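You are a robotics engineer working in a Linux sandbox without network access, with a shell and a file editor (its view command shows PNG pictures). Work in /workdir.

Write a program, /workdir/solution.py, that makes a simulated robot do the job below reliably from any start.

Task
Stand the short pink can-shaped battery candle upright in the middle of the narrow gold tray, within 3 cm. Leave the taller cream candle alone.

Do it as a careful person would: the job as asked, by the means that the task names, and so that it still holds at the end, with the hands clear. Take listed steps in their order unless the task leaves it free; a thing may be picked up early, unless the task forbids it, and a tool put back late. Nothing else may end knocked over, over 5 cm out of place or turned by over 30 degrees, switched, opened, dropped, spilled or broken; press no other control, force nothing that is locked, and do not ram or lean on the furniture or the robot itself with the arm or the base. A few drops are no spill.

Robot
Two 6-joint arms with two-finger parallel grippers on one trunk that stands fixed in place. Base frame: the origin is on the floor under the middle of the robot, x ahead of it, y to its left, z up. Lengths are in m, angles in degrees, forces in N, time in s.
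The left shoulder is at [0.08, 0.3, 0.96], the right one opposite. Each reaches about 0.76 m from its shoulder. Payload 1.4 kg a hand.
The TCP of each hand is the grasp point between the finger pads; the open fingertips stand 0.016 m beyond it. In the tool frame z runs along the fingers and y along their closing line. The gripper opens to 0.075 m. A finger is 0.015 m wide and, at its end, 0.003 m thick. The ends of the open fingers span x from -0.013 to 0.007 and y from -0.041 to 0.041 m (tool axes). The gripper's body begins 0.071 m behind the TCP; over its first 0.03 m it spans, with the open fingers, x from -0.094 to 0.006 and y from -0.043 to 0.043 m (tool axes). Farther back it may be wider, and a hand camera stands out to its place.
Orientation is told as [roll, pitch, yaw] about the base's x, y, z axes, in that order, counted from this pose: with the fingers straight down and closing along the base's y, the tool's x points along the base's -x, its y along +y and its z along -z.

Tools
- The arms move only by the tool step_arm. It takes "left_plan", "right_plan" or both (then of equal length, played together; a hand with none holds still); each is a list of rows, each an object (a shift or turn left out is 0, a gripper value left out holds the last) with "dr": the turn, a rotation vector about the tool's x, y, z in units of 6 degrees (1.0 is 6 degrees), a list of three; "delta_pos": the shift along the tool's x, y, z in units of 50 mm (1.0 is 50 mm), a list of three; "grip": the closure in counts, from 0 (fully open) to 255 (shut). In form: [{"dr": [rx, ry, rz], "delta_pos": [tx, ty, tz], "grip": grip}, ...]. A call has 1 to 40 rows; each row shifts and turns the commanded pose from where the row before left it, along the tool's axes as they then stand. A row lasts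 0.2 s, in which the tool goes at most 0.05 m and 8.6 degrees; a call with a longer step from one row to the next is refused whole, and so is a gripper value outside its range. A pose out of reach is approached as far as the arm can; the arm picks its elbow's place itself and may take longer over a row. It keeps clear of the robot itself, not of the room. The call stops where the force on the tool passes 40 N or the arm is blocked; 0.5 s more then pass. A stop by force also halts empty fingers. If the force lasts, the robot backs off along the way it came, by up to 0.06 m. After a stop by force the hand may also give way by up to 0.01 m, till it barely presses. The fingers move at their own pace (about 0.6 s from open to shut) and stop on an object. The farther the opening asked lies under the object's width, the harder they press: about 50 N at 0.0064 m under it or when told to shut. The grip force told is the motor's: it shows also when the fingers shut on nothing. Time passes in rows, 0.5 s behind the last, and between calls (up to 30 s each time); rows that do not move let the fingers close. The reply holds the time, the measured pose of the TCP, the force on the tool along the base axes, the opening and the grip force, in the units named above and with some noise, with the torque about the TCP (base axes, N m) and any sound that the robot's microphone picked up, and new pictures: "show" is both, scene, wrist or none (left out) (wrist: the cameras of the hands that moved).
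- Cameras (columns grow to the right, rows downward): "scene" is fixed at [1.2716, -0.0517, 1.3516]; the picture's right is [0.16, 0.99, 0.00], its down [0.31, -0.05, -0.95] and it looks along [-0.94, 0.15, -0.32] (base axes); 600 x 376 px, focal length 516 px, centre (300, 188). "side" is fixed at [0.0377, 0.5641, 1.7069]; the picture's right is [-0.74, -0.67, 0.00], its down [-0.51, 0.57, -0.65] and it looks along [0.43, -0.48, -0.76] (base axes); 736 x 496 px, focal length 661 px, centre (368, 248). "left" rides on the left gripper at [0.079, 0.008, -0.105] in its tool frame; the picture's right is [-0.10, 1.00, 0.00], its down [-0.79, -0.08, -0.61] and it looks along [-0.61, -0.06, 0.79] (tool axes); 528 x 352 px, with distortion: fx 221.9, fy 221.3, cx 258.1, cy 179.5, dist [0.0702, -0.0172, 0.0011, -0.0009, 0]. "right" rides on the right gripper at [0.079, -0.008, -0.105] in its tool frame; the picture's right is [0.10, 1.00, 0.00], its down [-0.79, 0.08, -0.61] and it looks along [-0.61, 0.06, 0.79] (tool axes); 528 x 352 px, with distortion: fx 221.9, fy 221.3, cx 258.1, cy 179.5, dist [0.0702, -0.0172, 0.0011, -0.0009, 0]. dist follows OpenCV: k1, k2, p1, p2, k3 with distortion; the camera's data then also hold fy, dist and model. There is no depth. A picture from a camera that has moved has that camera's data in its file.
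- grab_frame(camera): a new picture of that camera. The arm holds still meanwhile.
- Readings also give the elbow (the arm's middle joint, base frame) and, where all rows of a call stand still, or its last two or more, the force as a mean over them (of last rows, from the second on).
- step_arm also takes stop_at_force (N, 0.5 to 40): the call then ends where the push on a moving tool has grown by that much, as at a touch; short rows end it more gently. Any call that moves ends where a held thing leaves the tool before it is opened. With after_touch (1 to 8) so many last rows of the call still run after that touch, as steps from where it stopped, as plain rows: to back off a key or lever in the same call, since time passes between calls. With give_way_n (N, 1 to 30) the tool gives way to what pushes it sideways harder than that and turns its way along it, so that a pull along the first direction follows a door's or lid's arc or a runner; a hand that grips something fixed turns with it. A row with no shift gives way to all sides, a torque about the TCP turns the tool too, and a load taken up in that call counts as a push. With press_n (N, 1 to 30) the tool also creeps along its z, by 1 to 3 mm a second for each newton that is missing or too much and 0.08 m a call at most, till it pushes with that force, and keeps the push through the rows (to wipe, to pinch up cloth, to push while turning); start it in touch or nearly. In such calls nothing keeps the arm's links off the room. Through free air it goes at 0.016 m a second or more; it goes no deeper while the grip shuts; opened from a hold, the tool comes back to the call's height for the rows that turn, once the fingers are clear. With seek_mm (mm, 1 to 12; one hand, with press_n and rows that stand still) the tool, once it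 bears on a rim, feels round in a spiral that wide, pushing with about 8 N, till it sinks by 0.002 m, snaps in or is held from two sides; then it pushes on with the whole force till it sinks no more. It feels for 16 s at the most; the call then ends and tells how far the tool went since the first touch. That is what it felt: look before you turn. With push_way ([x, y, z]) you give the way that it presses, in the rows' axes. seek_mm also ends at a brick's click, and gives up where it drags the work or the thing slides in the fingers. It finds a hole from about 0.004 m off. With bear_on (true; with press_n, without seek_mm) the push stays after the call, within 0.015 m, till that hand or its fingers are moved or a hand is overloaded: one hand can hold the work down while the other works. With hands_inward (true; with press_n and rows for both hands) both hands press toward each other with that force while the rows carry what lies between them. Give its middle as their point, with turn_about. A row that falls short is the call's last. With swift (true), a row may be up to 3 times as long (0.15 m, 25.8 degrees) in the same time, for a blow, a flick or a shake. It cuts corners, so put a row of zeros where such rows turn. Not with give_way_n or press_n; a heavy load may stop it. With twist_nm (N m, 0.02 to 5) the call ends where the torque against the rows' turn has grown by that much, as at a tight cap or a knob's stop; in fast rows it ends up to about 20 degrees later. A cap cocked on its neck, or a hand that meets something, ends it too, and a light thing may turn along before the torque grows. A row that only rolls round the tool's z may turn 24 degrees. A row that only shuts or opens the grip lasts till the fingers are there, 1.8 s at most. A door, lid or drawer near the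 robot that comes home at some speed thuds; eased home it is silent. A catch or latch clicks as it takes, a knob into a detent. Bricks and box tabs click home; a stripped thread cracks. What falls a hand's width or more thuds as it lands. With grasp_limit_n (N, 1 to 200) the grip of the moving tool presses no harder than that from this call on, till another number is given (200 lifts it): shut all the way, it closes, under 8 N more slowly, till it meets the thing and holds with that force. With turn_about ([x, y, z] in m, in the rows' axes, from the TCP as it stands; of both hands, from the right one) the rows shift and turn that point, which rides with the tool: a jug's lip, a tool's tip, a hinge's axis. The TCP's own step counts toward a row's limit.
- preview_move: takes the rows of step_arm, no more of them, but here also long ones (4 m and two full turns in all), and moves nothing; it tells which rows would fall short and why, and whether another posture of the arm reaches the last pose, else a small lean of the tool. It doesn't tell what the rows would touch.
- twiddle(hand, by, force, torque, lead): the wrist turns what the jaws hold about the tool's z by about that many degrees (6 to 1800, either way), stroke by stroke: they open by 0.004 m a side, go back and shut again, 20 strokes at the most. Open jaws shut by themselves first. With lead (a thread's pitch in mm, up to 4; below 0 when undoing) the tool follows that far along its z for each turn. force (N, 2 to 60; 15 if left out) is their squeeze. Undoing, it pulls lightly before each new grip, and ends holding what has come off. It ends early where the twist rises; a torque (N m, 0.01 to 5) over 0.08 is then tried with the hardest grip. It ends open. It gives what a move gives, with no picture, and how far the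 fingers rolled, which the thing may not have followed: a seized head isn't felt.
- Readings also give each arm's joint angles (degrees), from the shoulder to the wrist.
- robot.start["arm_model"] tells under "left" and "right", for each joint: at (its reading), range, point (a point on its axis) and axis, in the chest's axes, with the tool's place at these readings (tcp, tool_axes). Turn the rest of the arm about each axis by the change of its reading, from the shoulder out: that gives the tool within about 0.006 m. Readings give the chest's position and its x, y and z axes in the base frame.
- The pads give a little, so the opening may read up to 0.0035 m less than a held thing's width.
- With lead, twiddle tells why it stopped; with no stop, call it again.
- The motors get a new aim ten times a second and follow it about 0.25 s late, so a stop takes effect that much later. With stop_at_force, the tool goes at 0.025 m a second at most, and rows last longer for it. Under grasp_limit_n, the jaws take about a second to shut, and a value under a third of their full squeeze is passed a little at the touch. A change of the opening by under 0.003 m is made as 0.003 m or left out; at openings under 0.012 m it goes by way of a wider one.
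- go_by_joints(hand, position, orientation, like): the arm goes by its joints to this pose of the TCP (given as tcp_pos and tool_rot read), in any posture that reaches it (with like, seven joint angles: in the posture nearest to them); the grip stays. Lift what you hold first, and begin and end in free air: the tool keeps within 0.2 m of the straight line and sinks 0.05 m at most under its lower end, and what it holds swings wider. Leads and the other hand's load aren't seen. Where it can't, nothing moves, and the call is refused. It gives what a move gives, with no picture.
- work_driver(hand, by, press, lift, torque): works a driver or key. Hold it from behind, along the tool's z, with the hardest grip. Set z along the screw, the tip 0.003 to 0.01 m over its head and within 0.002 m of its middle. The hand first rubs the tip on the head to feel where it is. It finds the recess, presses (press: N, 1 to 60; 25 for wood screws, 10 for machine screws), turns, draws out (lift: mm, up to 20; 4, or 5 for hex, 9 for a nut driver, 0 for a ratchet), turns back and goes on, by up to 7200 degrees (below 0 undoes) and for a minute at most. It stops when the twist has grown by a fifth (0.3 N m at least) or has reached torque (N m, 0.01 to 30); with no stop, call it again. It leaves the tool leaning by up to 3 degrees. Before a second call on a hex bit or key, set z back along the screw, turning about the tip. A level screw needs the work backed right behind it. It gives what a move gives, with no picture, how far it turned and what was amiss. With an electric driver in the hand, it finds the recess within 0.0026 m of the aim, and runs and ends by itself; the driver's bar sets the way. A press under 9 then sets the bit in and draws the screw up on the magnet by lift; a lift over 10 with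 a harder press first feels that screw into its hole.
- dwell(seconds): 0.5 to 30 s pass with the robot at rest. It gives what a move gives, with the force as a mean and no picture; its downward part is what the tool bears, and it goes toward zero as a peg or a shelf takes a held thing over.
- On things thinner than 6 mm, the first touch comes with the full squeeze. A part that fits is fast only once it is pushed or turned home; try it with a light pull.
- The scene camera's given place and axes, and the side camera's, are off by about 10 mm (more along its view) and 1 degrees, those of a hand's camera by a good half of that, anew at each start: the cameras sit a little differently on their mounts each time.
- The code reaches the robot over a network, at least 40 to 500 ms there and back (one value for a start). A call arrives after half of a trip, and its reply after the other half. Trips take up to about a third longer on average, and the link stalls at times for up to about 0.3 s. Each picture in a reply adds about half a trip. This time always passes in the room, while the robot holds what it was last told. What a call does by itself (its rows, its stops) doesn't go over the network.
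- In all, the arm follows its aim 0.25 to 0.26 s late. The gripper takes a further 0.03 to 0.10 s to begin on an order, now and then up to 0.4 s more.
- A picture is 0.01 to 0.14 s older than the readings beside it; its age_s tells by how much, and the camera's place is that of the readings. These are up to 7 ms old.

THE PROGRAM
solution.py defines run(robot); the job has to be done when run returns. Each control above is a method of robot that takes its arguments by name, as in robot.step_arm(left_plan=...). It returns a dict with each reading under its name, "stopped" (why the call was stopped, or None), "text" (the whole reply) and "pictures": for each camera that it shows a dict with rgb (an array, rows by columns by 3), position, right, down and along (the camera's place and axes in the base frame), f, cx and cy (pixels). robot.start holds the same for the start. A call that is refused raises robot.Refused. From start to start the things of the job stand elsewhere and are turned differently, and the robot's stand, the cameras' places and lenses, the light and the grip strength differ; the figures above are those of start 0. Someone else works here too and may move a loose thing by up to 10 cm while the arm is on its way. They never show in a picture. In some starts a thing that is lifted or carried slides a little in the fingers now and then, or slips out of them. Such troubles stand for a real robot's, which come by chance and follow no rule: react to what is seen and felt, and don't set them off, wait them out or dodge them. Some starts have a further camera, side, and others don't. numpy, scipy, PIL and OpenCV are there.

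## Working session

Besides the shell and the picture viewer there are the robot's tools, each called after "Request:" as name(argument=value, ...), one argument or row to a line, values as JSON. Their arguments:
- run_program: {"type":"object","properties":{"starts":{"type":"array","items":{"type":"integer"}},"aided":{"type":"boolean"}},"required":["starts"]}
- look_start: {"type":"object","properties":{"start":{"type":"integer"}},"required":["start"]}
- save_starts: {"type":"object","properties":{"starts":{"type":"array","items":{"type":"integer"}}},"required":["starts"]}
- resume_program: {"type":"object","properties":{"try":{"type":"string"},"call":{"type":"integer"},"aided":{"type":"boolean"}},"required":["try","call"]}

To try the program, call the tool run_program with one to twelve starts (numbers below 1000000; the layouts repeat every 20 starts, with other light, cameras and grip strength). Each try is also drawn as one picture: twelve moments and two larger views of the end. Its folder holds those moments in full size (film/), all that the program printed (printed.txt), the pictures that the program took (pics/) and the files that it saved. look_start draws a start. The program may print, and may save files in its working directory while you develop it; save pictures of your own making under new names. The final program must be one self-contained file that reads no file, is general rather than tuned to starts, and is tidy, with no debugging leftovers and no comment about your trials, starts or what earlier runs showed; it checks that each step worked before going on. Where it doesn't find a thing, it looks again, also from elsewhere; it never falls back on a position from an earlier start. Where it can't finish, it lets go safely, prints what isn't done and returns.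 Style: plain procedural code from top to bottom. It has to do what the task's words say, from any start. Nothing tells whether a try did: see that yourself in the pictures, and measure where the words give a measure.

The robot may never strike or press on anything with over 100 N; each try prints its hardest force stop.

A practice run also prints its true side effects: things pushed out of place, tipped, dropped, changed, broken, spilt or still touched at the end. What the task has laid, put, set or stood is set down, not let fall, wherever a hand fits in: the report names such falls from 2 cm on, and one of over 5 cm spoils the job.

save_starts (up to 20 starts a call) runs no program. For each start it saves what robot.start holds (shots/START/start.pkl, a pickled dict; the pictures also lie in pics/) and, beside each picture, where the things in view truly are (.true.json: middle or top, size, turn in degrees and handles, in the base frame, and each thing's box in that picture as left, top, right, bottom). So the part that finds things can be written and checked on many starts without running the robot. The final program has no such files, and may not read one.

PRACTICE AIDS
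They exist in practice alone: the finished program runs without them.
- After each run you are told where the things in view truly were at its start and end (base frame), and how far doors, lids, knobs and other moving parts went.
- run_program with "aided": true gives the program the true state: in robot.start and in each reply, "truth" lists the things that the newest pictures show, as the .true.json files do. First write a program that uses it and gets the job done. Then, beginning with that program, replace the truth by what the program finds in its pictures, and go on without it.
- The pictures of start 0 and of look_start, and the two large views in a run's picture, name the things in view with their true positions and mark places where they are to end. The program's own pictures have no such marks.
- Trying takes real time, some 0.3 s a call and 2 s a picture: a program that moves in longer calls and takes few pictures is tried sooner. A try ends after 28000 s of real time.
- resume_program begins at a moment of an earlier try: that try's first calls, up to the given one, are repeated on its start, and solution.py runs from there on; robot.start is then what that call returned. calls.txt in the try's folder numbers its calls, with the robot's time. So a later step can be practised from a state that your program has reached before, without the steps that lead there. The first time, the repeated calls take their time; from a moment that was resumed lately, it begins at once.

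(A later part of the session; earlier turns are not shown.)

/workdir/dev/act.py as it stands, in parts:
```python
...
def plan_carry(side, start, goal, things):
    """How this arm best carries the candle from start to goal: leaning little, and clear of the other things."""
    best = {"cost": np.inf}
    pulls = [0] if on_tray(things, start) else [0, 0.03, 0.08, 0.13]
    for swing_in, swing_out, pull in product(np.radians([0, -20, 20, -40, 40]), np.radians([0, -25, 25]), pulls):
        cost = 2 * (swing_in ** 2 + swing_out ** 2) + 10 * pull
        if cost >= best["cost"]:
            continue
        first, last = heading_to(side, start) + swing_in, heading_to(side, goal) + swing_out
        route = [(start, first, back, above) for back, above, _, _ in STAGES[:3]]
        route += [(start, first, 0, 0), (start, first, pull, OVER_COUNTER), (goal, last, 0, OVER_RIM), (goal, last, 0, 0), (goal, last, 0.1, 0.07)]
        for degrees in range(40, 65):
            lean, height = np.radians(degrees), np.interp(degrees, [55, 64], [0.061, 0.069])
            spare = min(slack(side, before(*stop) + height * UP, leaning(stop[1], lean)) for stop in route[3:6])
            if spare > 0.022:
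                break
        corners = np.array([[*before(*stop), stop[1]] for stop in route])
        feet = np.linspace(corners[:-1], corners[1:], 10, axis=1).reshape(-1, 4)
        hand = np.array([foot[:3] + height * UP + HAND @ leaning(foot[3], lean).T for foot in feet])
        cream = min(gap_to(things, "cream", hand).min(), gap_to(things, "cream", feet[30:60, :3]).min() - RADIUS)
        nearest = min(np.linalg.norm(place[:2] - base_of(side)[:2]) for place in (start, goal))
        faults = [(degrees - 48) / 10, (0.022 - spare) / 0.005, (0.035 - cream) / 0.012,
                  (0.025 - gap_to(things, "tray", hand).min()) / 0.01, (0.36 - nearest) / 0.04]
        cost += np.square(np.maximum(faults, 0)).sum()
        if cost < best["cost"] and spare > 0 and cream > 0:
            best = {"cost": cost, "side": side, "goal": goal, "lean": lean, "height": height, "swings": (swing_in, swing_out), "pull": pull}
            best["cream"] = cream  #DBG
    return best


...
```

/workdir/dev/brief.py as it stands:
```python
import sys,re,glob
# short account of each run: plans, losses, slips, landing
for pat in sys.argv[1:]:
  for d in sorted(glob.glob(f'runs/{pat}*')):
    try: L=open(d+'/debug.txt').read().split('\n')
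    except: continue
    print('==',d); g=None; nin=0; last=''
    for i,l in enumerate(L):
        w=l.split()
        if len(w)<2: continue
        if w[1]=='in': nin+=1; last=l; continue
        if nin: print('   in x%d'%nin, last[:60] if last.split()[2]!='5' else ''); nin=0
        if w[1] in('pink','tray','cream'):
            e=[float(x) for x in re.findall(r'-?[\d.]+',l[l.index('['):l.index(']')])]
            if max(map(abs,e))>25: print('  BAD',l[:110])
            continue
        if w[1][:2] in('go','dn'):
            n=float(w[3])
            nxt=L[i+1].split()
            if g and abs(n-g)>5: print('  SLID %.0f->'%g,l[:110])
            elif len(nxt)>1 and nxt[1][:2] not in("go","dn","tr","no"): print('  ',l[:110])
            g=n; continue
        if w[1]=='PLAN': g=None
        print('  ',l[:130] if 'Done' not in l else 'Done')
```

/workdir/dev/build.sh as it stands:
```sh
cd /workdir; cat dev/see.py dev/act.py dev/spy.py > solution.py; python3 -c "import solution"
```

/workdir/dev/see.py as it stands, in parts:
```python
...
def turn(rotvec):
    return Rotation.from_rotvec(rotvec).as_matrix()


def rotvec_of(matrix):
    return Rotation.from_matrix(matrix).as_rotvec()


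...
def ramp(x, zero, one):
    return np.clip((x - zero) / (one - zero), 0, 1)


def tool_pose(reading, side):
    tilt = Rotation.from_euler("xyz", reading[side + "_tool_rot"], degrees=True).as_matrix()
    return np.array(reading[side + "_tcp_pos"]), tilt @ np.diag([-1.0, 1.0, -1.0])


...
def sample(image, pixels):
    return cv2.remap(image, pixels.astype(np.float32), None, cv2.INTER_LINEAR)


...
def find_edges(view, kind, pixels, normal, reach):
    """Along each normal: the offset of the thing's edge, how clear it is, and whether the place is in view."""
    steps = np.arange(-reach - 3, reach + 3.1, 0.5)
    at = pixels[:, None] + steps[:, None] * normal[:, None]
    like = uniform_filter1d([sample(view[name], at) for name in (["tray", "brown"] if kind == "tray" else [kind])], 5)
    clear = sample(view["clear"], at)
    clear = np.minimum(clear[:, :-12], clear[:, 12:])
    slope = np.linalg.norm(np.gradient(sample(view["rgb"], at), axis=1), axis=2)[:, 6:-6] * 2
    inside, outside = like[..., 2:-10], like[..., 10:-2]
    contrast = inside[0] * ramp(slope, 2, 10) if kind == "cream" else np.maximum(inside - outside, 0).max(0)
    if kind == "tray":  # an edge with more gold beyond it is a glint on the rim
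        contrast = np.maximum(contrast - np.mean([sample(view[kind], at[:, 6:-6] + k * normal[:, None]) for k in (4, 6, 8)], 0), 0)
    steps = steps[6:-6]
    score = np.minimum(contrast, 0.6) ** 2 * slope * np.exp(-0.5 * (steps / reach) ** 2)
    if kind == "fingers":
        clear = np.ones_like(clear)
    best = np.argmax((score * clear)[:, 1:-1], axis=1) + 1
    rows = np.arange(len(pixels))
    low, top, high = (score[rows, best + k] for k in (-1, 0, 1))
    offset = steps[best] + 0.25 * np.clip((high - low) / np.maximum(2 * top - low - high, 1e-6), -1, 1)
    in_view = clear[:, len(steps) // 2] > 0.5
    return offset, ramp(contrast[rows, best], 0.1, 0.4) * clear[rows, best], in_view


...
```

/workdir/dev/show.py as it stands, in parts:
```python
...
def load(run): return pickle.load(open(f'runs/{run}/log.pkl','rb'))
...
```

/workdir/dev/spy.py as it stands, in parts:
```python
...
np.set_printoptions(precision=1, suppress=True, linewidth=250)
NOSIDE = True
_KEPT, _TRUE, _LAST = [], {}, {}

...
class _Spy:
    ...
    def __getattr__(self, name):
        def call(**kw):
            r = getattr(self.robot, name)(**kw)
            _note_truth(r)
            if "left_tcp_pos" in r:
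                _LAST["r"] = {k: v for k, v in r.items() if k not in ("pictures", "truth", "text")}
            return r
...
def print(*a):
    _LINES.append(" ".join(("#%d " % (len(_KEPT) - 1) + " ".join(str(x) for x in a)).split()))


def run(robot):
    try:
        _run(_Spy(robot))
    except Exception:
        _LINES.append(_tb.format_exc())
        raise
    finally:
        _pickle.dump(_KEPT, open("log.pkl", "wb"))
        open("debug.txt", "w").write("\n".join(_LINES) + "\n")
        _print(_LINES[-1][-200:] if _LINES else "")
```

View /workdir/dev/a.png

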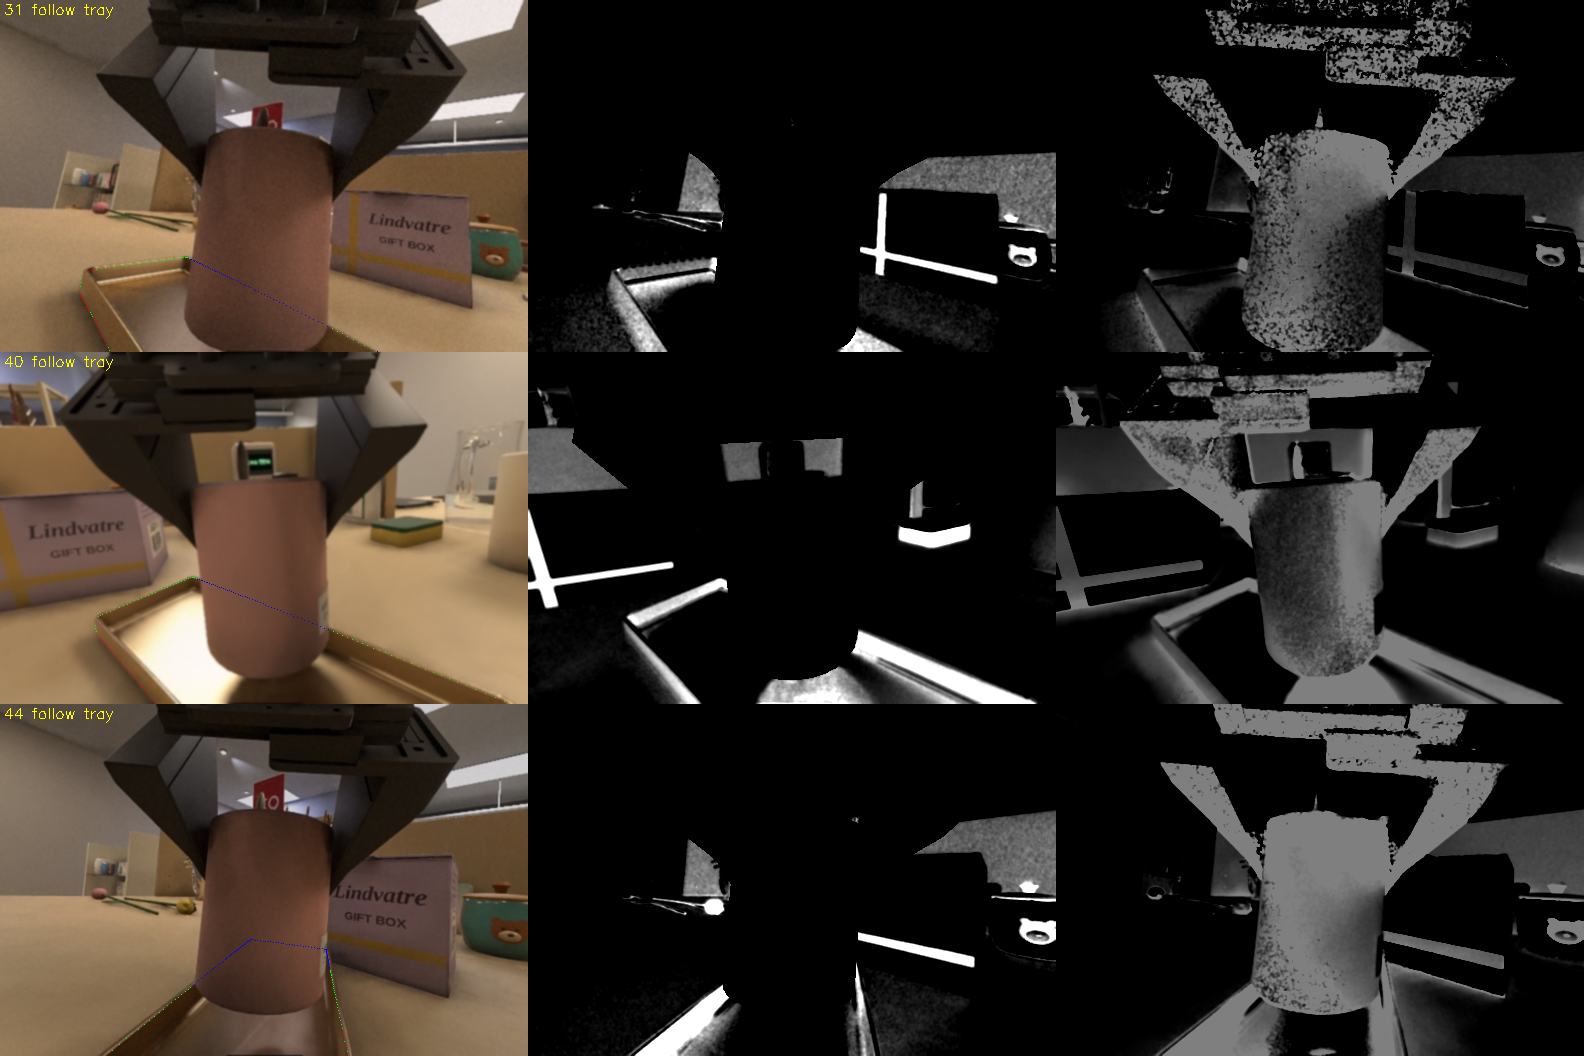

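```bash
cd /workdir && python3 - <<'E'
p='dev/see.py'; s=open(p).read()
a='''        contrast = np.maximum(contrast - np.mean([sample(view[kind], at[:, 6:-6] + k * normal[:, None]) for k in (4, 6, 8)], 0), 0)
'''
b='''        contrast *= ramp(np.mean([sample(view[kind], at[:, 6:-6] + k * normal[:, None]) for k in (4, 6, 8)], 0), 0.5, 0.25)
'''
assert s.count(a)==1
open(p,'w').write(s.replace(a,b))
p='dev/spy.py'; s=open(p).read()
a='''            if "left_tcp_pos" in r:
'''
s=s.replace(a,'''            if name == "step_arm":
                _CALLS.append((kw, {k: v for k, v in r.items() if k not in ("pictures", "truth")}))
'''+a)
s=s.replace('_KEPT, _TRUE, _LAST = [], {}, {}','_KEPT, _TRUE, _LAST, _CALLS = [], {}, {}, []')
s=s.replace('''        _pickle.dump(_KEPT''','''        _pickle.dump(({k: v for k, v in robot.start.items() if k != "pictures"}, _CALLS), open("calls.pkl", "wb"))
        _pickle.dump(_KEPT''')
s=s.replace("NOSIDE = True","NOSIDE = False")
open(p,'w').write(s)
p='dev/act.py'; s=open(p).read()
a='np.interp(degrees, [55, 64], [0.061, 0.069])'
assert s.count(a)==1
open(p,'w').write(s.replace(a,'np.interp(degrees, [50, 64], [0.054, 0.068])'))
E
sh dev/build.sh; time OMP_NUM_THREADS=1 python3 dev/t_track.py 011 012 013 014 | grep "112\|114\|118\|127\|101\|mean"
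```

```text
runs/012_start101    [4.4 1.  1. ] [5.2 3.7 1.5] 0.92
runs/013_start112    [-1.4 -0.4  0.3] [1.8 0.7 1.3] 0.71
runs/013_start114    [ 0.2  0.4 -1.1] [0.5 0.8 1.5] 0.85
runs/013_start118    [ 1.  -1.2 -0.4] [2.1 1.7 0.7] 0.95
runs/014_start127    [-3.7 -0.4 -2.8] [4.7 1.6 3.5] 0.99
mean [-0.3 -0.1 -0.5] rms [1.92, 1.01, 1.32]
real	0m14.900s
user	0m26.013s
sys	0m2.844s
```

Request:
run_program(
  starts=[130,122,132,147,135,144],
  aided=true,
)

```text
start 130: the program ran to its end; ended at 125 s after 69 calls; force stops 0; side effects: none; picture: runs/016_start130/film.png
truly, at the start (base frame, m): battery candle middle [0.603, -0.081, 0.976], turned -133.0 degrees; candle tray top [0.685, 0.132, 0.924], turned 104.0 degrees; battery candle middle [0.68, -0.193, 0.993], turned -90.0 degrees; pink candle button middle [0.592, -0.071, 1.01], slid to -0.0 (shut 0.0, open 0.002); cream candle button middle [0.665, -0.193, 1.045], slid to -0.0 (shut 0.0, open 0.002); gold candle tray middle [0.685, 0.132, 0.929], turned 104.0 degrees
truly, at the end (base frame, m): battery candle middle [0.686, 0.134, 0.98], turned -114.0 degrees; candle tray top [0.685, 0.132, 0.924], turned 104.0 degrees
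truly, parts that move: pink candle button slides from 0 (shut) to 2 (open) mm: -0 at the start, -0 to -0 on the way, -0 at the end; cream candle button slides from 0 (shut) to 2 (open) mm: -0 at the start, -0 to -0 on the way, -0 at the end; purple gift box lid turns from 0 (shut) to 115 (open) degrees: 0.1 at the start, 0.1 to 0.1 on the way, 0.1 at the end
#55 Done: the pink candle stands in the middle of the gold tray.

start 122: the program ran to its end; ended at 205 s after 148 calls; force stops 0; side effects: none; picture: runs/016_start122/film.png
truly, at the start (base frame, m): battery candle middle [0.59, -0.124, 0.976], turned 134.0 degrees; candle tray top [0.581, 0.115, 0.924], turned -69.0 degrees; gold candle tray middle [0.581, 0.115, 0.929], turned -69.0 degrees; battery candle middle [0.63, -0.369, 0.993], turned -90.0 degrees; cream candle button middle [0.615, -0.369, 1.045], slid to -0.0 (shut 0.0, open 0.002); pink candle button middle [0.601, -0.114, 1.01], slid to -0.0 (shut 0.0, open 0.002)
truly, at the end (base frame, m): battery candle middle [0.585, 0.114, 0.98], turned 170.0 degrees; candle tray top [0.581, 0.115, 0.924], turned -69.0 degrees; cream candle button middle [0.615, -0.369, 1.045], slid to -0.0 (shut 0.0, open 0.002); battery candle middle [0.63, -0.369, 0.993], turned -90.0 degrees
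truly, parts that move: cream candle button slides from 0 (shut) to 2 (open) mm: -0 at the start, -0 to -0 on the way, -0 at the end; pink candle button slides from 0 (shut) to 2 (open) mm: -0 at the start, -0 to -0 on the way, -0 at the end; purple gift box lid turns from 0 (shut) to 115 (open) degrees: 0.1 at the start, 0.1 to 0.1 on the way, 0.1 at the end; spray bottle trigger turns from 0 (shut) to 20 (open) degrees: -0 at the start, -0 to -0 on the way, -0 at the end
#117 Done: the pink candle stands in the middle of the gold tray.

start 132: the program ran to its end; ended at 167 s after 99 calls; force stops 0; side effects: none; picture: runs/016_start132/film.png
truly, at the start (base frame, m): battery candle middle [0.593, -0.112, 0.976], turned 62.0 degrees; candle tray top [0.615, 0.079, 0.924], turned 82.0 degrees; battery candle middle [0.633, -0.3, 0.993], turned -90.0 degrees; cream candle button middle [0.618, -0.3, 1.045], slid to -0.0 (shut 0.0, open 0.002); pink candle button middle [0.606, -0.119, 1.01], slid to -0.0 (shut 0.0, open 0.002); gold candle tray middle [0.615, 0.079, 0.929], turned 82.0 degrees
truly, at the end (base frame, m): battery candle middle [0.618, 0.081, 0.98], turned 99.0 degrees; candle tray top [0.615, 0.079, 0.924], turned 82.0 degrees; cream candle button middle [0.618, -0.3, 1.045], slid to -0.0 (shut 0.0, open 0.002); battery candle middle [0.633, -0.3, 0.993], turned -90.0 degrees
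truly, parts that move: cream candle button slides from 0 (shut) to 2 (open) mm: -0 at the start, -0 to -0 on the way, -0 at the end; pink candle button slides from 0 (shut) to 2 (open) mm: -0 at the start, -0 to -0 on the way, -0 at the end; purple gift box lid turns from 0 (shut) to 115 (open) degrees: 0.1 at the start, 0.1 to 0.1 on the way, 0.1 at the end
#77 Done: the pink candle stands in the middle of the gold tray.

start 147: the program ran to its end; ended at 148 s after 93 calls; force stops 0; side effects: none; picture: runs/016_start147/film.png
truly, at the start (base frame, m): battery candle middle [0.514, 0.036, 0.976], turned -68.0 degrees; candle tray top [0.396, 0.228, 0.924], turned 114.0 degrees; gold candle tray middle [0.396, 0.228, 0.929], turned 114.0 degrees; pink candle button middle [0.5, 0.03, 1.01], slid to -0.0 (shut 0.0, open 0.002); orange-handled panda mug middle [0.717, 0.245, 0.96], turned -90.0 degrees; cream candle button middle [0.515, -0.077, 1.045], slid to -0.0 (shut 0.0, open 0.002); battery candle middle [0.53, -0.077, 0.993], turned -90.0 degrees; sponge middle [0.67, -0.4, 0.936]
truly, at the end (base frame, m): battery candle middle [0.4, 0.228, 0.98], turned -29.0 degrees; candle tray top [0.396, 0.228, 0.924], turned 114.0 degrees; pink candle button middle [0.393, 0.215, 1.014], slid to -0.0 (shut 0.0, open 0.002); gold candle tray middle [0.396, 0.228, 0.929], turned 114.0 degrees; cream candle button middle [0.515, -0.077, 1.045], slid to -0.0 (shut 0.0, open 0.002); sponge middle [0.67, -0.4, 0.936]
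truly, parts that move: pink candle button slides from 0 (shut) to 2 (open) mm: -0 at the start, -0 to -0 on the way, -0 at the end; cream candle button slides from 0 (shut) to 2 (open) mm: -0 at the start, -0 to -0 on the way, -0 at the end; purple gift box lid turns from 0 (shut) to 115 (open) degrees: 0.1 at the start, 0.1 to 0.1 on the way, 0.1 at the end
#79 Done: the pink candle stands in the middle of the gold tray.

start 135: the program ran to its end; ended at 124 s after 95 calls; force stops 0; side effects: none; picture: runs/016_start135/film.png
truly, at the start (base frame, m): battery candle middle [0.358, -0.242, 0.976], turned 84.0 degrees; candle tray top [0.471, 0.204, 0.924], turned 123.0 degrees; cream candle button middle [0.433, -0.3, 1.045], slid to -0.0 (shut 0.0, open 0.002); pink candle button middle [0.373, -0.244, 1.01], slid to -0.0 (shut 0.0, open 0.002); battery candle middle [0.448, -0.3, 0.993], turned -90.0 degrees; gold candle tray middle [0.471, 0.204, 0.929], turned 123.0 degrees; sponge middle [0.67, -0.45, 0.936]
truly, at the end (base frame, m): battery candle middle [0.468, 0.21, 0.98], turned 136.0 degrees; candle tray top [0.471, 0.204, 0.924], turned 123.0 degrees; cream candle button middle [0.433, -0.3, 1.045], slid to -0.0 (shut 0.0, open 0.002); battery candle middle [0.448, -0.3, 0.993], turned -90.0 degrees; pink candle button middle [0.479, 0.221, 1.014], slid to -0.0 (shut 0.0, open 0.002); gold candle tray middle [0.471, 0.204, 0.929], turned 123.0 degrees
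truly, parts that move: cream candle button slides from 0 (shut) to 2 (open) mm: -0 at the start, -0 to -0 on the way, -0 at the end; pink candle button slides from 0 (shut) to 2 (open) mm: -0 at the start, -0 to -0 on the way, -0 at the end; purple gift box lid turns from 0 (shut) to 115 (open) degrees: 0.1 at the start, 0.1 to 0.1 on the way, 0.1 at the end
#82 Done: the pink candle stands in the middle of the gold tray.

start 144: the program ran to its end; ended at 114 s after 77 calls; force stops 0; side effects: none; picture: runs/016_start144/film.png
truly, at the start (base frame, m): battery candle middle [0.603, -0.078, 0.976], turned 114.0 degrees; candle tray top [0.676, 0.103, 0.924], turned 35.0 degrees; gold candle tray middle [0.676, 0.103, 0.929], turned 35.0 degrees; pink candle button middle [0.617, -0.072, 1.01], slid to -0.0 (shut 0.0, open 0.002); battery candle middle [0.73, -0.349, 0.993], turned -90.0 degrees; cream candle button middle [0.715, -0.349, 1.045], slid to -0.0 (shut 0.0, open 0.002)
truly, at the end (base frame, m): battery candle middle [0.679, 0.102, 0.98], turned 135.0 degrees; candle tray top [0.676, 0.103, 0.924], turned 35.0 degrees
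truly, parts that move: pink candle button slides from 0 (shut) to 2 (open) mm: -0 at the start, -0 to -0 on the way, -0 at the end; cream candle button slides from 0 (shut) to 2 (open) mm: -0 at the start, -0 to -0 on the way, -0 at the end; purple gift box lid turns from 0 (shut) to 115 (open) degrees: 0.1 at the start, 0.1 to 0.1 on the way, 0.1 at the end
#62 Done: the pink candle stands in the middle of the gold tray.
```

```bash
cd /workdir && python3 dev/brief.py 016 | grep -v "no tray"; cat > dev/play.py <<'E'
import sys,glob,pickle;sys.path.insert(0,'dev')
import numpy as np,see as S
np.set_printoptions(precision=1,suppress=True,linewidth=200)
def fk(m,q):
    p,R=np.array(m['tcp']),S.turn(S.rotvec_of(np.array(m['tool_axes']).T))
    for j in range(6,-1,-1):
        T=S.turn(np.array(m['axis'][j])*np.radians(q[j]-m['at'][j])); p=m['point'][j]+T@(p-m['point'][j]); R=T@R
    return p+[0,0,0.96],R
def ik(m,p,R,q):
    q=np.array(q,float)
    def err(q):
        a,B=fk(m,q); return np.append(a-p,0.2*S.rotvec_of(B@R.T))
    for _ in range(12):
        e=err(q); J=np.array([(err(q+d)-e)/1e-3 for d in 1e-3*np.eye(7)]).T
        q-=np.clip(np.linalg.lstsq(J,e,rcond=1e-6)[0],-8,8)
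        if abs(e).max()<1e-6:break
    return q
def series(d,side):
    st,calls=pickle.load(open(d+'/calls.pkl','rb')); m=st['arm_model'][side]
    p,R=S.tool_pose(st,side); out=[]
    for kw,r in calls:
        rows=kw.get(side+'_plan')
        if not rows: continue
        for row in rows:
            p=p+R@np.array(row.get('delta_pos',[0,0,0]))*0.05; R=R@S.turn(np.radians(np.array(row.get('dr',[0,0,0]))*6.))
        a,B=S.tool_pose(r,side)
        if r['stopped']: p,R=a,B
        q=ik(m,a,B,r[side+'_joint angles']); out.append((q,ik(m,p,R,q),r,p-a))
    return m,out
if __name__=='__main__':
    m,o=series('runs/'+sys.argv[1],sys.argv[2]); k=[0,1,3,4,5,6]
    for (q0,_,_,_),(q,c,r,dp) in zip(o,o[1:]):
        print('%5.1f'%r['time'],'dq',' '.join('%6.1f'%x for x in (q-q0)[k]),'| off',' '.join('%5.2f'%x for x in (c-q)[k]),'| q3 %3.0f'%q[3],dp*1000,'%.0f'%(r[sys.argv[2]+'_grip_width']*1000),r['stopped'] or '')
E
python3 dev/play.py 016_start135 left
```

```text
== runs/016_start122
   #11 PLAN right [496. -28. 920.] lean 40 cost 0.0 pull 0.00 cream 0.144 [0. 0.]
   in x10 
  BAD #51 cream [ 0.7 25.8] support 0.95 rival 0.33 {2: 2.0}
   #51 PLAN left tray lean 40 cost 0.0 pull 0.00 cream 0.246 [0. 0.]
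   in x1 #52 in 0 [ 1.4 -5.4 2.4] E [-0.3 2.2 0.6] m0.95 v1.00 u0.5 e
   #53 lost pink m0.34 v1.00 u5.4
  BAD #65 cream [ 0.7 25.8] support 0.95 rival 0.27 {2: 2.0}
   #65 PLAN left tray lean 54 cost 0.4 pull 0.00 cream 0.176 [0. 0.]
   in x6 
   #113 pose z 4.1 tilt [-0.6 2.4] 0 [1.7, 1.4, 1.7, 1.9]
   #117 off [ 3.6 -2.5 0.1] true [ 4. -1. 4.]
   Done
== runs/016_start130
   #11 PLAN left tray lean 59 cost 1.5 pull 0.03 cream 0.065 [0. 0.]
   in x6 
   #51 pose z 3.6 tilt [-0.3 -0.6] 0 [1.5, 1.6, 1.7, 1.9]
   #55 off [ 1.4 2.1 -0.4] true [1. 2. 4.]
   Done
== runs/016_start132
   #11 PLAN right tray lean 64 cost 2.6 pull 0.00 cream 0.085 [0. 0.]
   in x1 #12 in 0 [0.4 3.3 0.8] E [-2. 2.2 -1.2] m0.93 v0.86 u0.5 est
   #13 lost pink m0.20 v0.85 u1.9
   #25 PLAN right tray lean 64 cost 2.8 pull 0.00 cream 0.034 [-20. 0.]
   in x10 
   #73 pose z 2.9 tilt [-0. 0.1] 0 [1.5, 1.8, 1.8, 1.9]
   #77 off [ 4.5 3.1 -1.1] true [3. 2. 4.]
   Done
== runs/016_start135
   #11 PLAN left tray lean 49 cost 0.0 pull 0.00 cream 0.034 [0. 0.]
   in x7 
   #78 pose z 4.7 tilt [ 0.6 -0.4] 0 [1.9, 1.8, 1.7, 1.9]
   #82 off [-2.8 6.5 0.7] true [-3. 6. 4.]
   Done
== runs/016_start144
   #11 PLAN left tray lean 61 cost 2.0 pull 0.03 cream 0.222 [0. 0.]
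   in x7 
  SLID 67-> #36 go grip 73.0 h0.89 foot [-53.6 -28.3 22. ] true [-54.4 -26.3 23. ] 2 m1.00 v0.36 u1.1 w 70.6/45 q3 49 F [-
   #58 pose z 4.3 tilt [-1.3 0. ] 0 [1.3, 1.1, 1.8, 1.9]
   #62 off [ 7. -0.9 0.3] true [ 3. -1. 4.]
   Done
== runs/016_start147
   #11 PLAN left tray lean 40 cost 0.4 pull 0.00 cream 0.032 [-20. 0.]
   in x8 
   #75 pose z 3.9 tilt [ 0.8 -0.2] 0 [1.9, 1.9, 1.8, 1.9]
   #79 off [ 4.3 0.5 -0.1] true [4. 0. 4.]
   Done
  3.8 dq   -5.9  -16.7   -8.0   -5.9   -0.0   35.6 | off -0.21 -0.15 -0.79 -0.17  0.26  0.27 | q3  83 [-0.   1.9  4.8] 75 
  5.3 dq   10.2    3.1  -10.7   -2.1    0.6    0.4 | off -0.09  0.43 -1.04  0.14  0.17  0.13 | q3  72 [1.1 1.6 3.3] 75 
 13.6 dq   60.2    0.8   -0.5    0.6    0.4    0.4 | off -0.58  0.15 -0.46 -0.19 -0.49 -0.78 | q3  72 [2.3 0.9 2.2] 75 
 17.1 dq  -59.5    0.1    0.0   -0.3   -1.1   -0.5 | off -0.79  0.20 -0.34 -0.41 -0.27  0.00 | q3  72 [0.6 3.8 1.8] 75 
 31.5 dq   57.9   -0.7    1.0   -0.5    0.3   -0.6 | off  0.38  0.30 -0.75  0.08  0.01  0.15 | q3  73 [ 0.4 -2.3  2.5] 75 
 34.4 dq   33.8   27.8   -8.2  -26.5   -1.2    1.0 | off  0.34  1.17 -2.11  0.60 -0.20 -0.10 | q3  64 [-0.6 -5.6  3.2] 75 
 36.4 dq    0.3    2.6   15.4  -20.7   -0.1   -0.1 | off  0.51  1.07 -0.73  0.01 -0.14 -0.07 | q3  80 [-2.5 -5.5 -4. ] 75 
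 40.0 dq    0.7   12.5   -3.0   -8.6    0.1    0.1 | off  0.01  0.35 -0.12 -0.79 -0.05 -0.00 | q3  77 [ 1.2 -2.9 -0.4] 75 
 42.2 dq   -0.3    6.3  -10.6    2.9    0.1    0.1 | off -0.09  0.68 -0.79  0.64  0.24  0.20 | q3  66 [ 1.7  0.1 -2.9] 75 
 43.8 dq   -0.7    0.3   -0.7    1.2   -0.5   -0.8 | off -0.19  0.70 -0.78  0.90 -0.36 -0.09 | q3  65 [ 0.8  0.7 -3.8] 75 
 45.3 dq    0.1    2.7   -4.3    1.7   -0.0   -0.0 | off -0.21  1.26 -1.70  1.17 -0.29 -0.03 | q3  61 [ 2.1 -1.  -3.7] 75 
 47.1 dq   -0.1    9.3  -16.6    7.1   -0.0   -0.0 | off -0.16  1.21 -1.43  1.04 -0.26  0.00 | q3  45 [ 1.2 -0.1 -5.5] 75 
 48.8 dq    0.0    0.3   -0.8    0.6    0.1    0.1 | off -0.17  0.87 -0.66  0.42 -0.34 -0.07 | q3  44 [ 1.1 -0.1 -5.6] 71 
 50.5 dq   -0.0    2.5  -10.4   10.4   -0.1   -0.0 | off -0.15  0.31 -1.35 -0.83 -0.25 -0.04 | q3  33 [ 3.7 -4.6  8.1] 71 
 54.9 dq   -2.7  -14.6   26.8  -12.9    1.0    1.0 | off -0.34 -1.88  0.61 -2.66  0.03  0.44 | q3  60 [ 5.6 -3.  21.3] 71 
 59.4 dq   -3.2   -9.6   13.0   -5.0    1.5    1.5 | off -0.19 -1.72  0.29 -2.13  0.14  0.64 | q3  73 [ 3.9 -2.5 19.7] 71 
 64.2 dq   -3.7   -6.7   12.0   -5.0    0.4    1.1 | off -0.14 -1.07 -0.45 -1.89  0.42  0.51 | q3  85 [ 5.9 -4.  17.7] 71 
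 68.9 dq   -3.8   -5.2    6.9   -1.6    1.2    0.6 | off -0.28 -1.24 -0.05 -2.03  0.05  0.29 | q3  92 [ 5.6 -2.6 16.2] 71 
 73.5 dq   -4.9   -4.7    6.1   -1.5   -0.4    0.1 | off -0.08 -1.25 -0.15 -1.82  0.05  0.11 | q3  98 [ 4.5 -3.2 15.9] 71 
 75.8 dq   -5.1   -4.6    5.8   -2.0    0.1    0.7 | off -0.11 -1.28 -0.11 -1.92  0.07  0.33 | q3 104 [ 5.  -2.7 15.8] 71 
 78.1 dq   -5.3   -3.6    1.4    1.2   -0.1   -0.2 | off -0.16 -1.09 -0.39 -0.87  0.10  0.01 | q3 106 [ 3.4 -0.3 13.2] 71 
 79.8 dq   -3.0    0.2   -0.6    3.2    0.0   -0.8 | off -0.14 -0.74 -1.26 -0.90 -0.02 -0.17 | q3 105 [ 6.5 -2.4 16.6] 71 
 81.5 dq   -2.6   -0.6   -0.2    1.0    0.1   -1.0 | off -0.23 -1.08 -0.77 -1.29 -0.24 -0.02 | q3 105 [ 5.8 -1.7 16.6] 71 
 83.2 dq   -3.2   -1.0    0.3    0.0   -0.8   -0.4 | off -0.21 -0.94 -0.01 -1.68 -0.26 -0.05 | q3 105 [ 4.6 -1.  11.3] 71 
 84.9 dq   -2.9   -0.0    0.7   -0.1   -0.5   -0.5 | off -0.22 -0.76  0.04 -1.92 -0.14 -0.05 | q3 106 [ 5.7 -0.7 10.2] 71 
 86.6 dq   -3.1   -0.0    0.8   -0.7   -0.2   -0.5 | off -0.16 -0.93 -0.27 -1.63 -0.36 -0.03 | q3 106 [ 5.4 -1.5 12.8] 71 
 88.3 dq   -2.8   -0.1   -0.0    0.3   -0.3   -0.1 | off -0.41 -0.92 -0.65 -1.64 -0.52 -0.42 | q3 106 [ 7.3  0.1 15.5] 71 
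 89.8 dq   -1.9   -0.1   -0.4    0.1   -0.7   -1.1 | off -0.30 -0.67 -1.10 -1.07 -0.38 -0.11 | q3 106 [ 7.  -0.3 15.4] 71 
 91.5 dq   -0.3    0.0    0.9   -0.7   -0.1   -0.1 | off -0.21 -0.98  0.14 -2.21 -0.40 -0.11 | q3 107 [ 6.  -0.8 11.8] 71 
 93.2 dq   -0.1   -0.1    2.0   -1.7   -0.0   -0.0 | off -0.25 -1.03  0.16 -2.38 -0.43 -0.13 | q3 109 [ 6.6 -0.7 12.4] 71 
 94.7 dq   -0.1   -0.0    1.0   -1.3   -0.1   -0.0 | off -0.20 -0.84  0.29 -2.39 -0.37 -0.16 | q3 110 [ 6.3 -0.8 10.3] 71 
 96.2 dq   -0.2   -0.0    1.3   -1.1   -0.1   -0.1 | off -0.12 -1.03  0.36 -2.48 -0.32 -0.11 | q3 111 [ 6.2 -1.2 11.3] 71 
 97.7 dq    0.1   -0.0    1.1   -1.5    0.0    0.0 | off -0.15 -0.86  0.25 -2.14 -0.33 -0.13 | q3 112 [ 5.6 -0.9 10. ] 71 
 99.3 dq    0.0   -0.3    0.8   -1.4    0.1    0.0 | off -0.21 -0.80  0.85 -1.90 -0.47 -0.17 | q3 113 [ 2.4 -0.2  4.8] 71 
101.2 dq    0.1   -0.4    0.5   -1.1   -0.0   -0.0 | off -0.28 -0.43  0.40 -0.81 -0.45 -0.16 | q3 114 [1.  0.7 2.5] 75 
103.4 dq   -0.0   -8.3    3.0    4.1   -0.0    0.0 | off -0.16 -0.53  0.75  0.14 -0.35 -0.09 | q3 117 [-3.5  0.9 -2.2] 75 
105.4 dq    0.8  -15.2   -8.3   24.1    0.4    0.2 | off -0.37 -0.58  0.14  0.08 -0.32  0.10 | q3 108 [-1.6  1.4  1.7] 75 
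107.1 dq   15.2    9.7  -36.0   35.4    0.0   -0.0 | off -0.14  0.36 -0.30  0.23 -0.03  0.24 | q3  72 [ 0.8  0.  -0.4] 75 
110.1 dq  -59.7    1.3   -1.6    1.9    0.5   -0.0 | off -0.08 -0.24  1.04 -1.39  0.09  0.47 | q3  71 [ 2.9  2.1 -1.5] 75 
112.5 dq   42.4   -5.2   10.5    0.0   -0.1    0.0 | off -0.22 -0.10  1.20 -1.07 -0.04 -0.03 | q3  81 [ 2.5  0.4 -4. ] 75 
115.2 dq  -42.5    4.4   -7.9   -2.2    0.1   -0.2 | off  0.21  0.07  0.09 -0.63  0.05  0.76 | q3  73 [2.9 0.1 0.5] 75 
```

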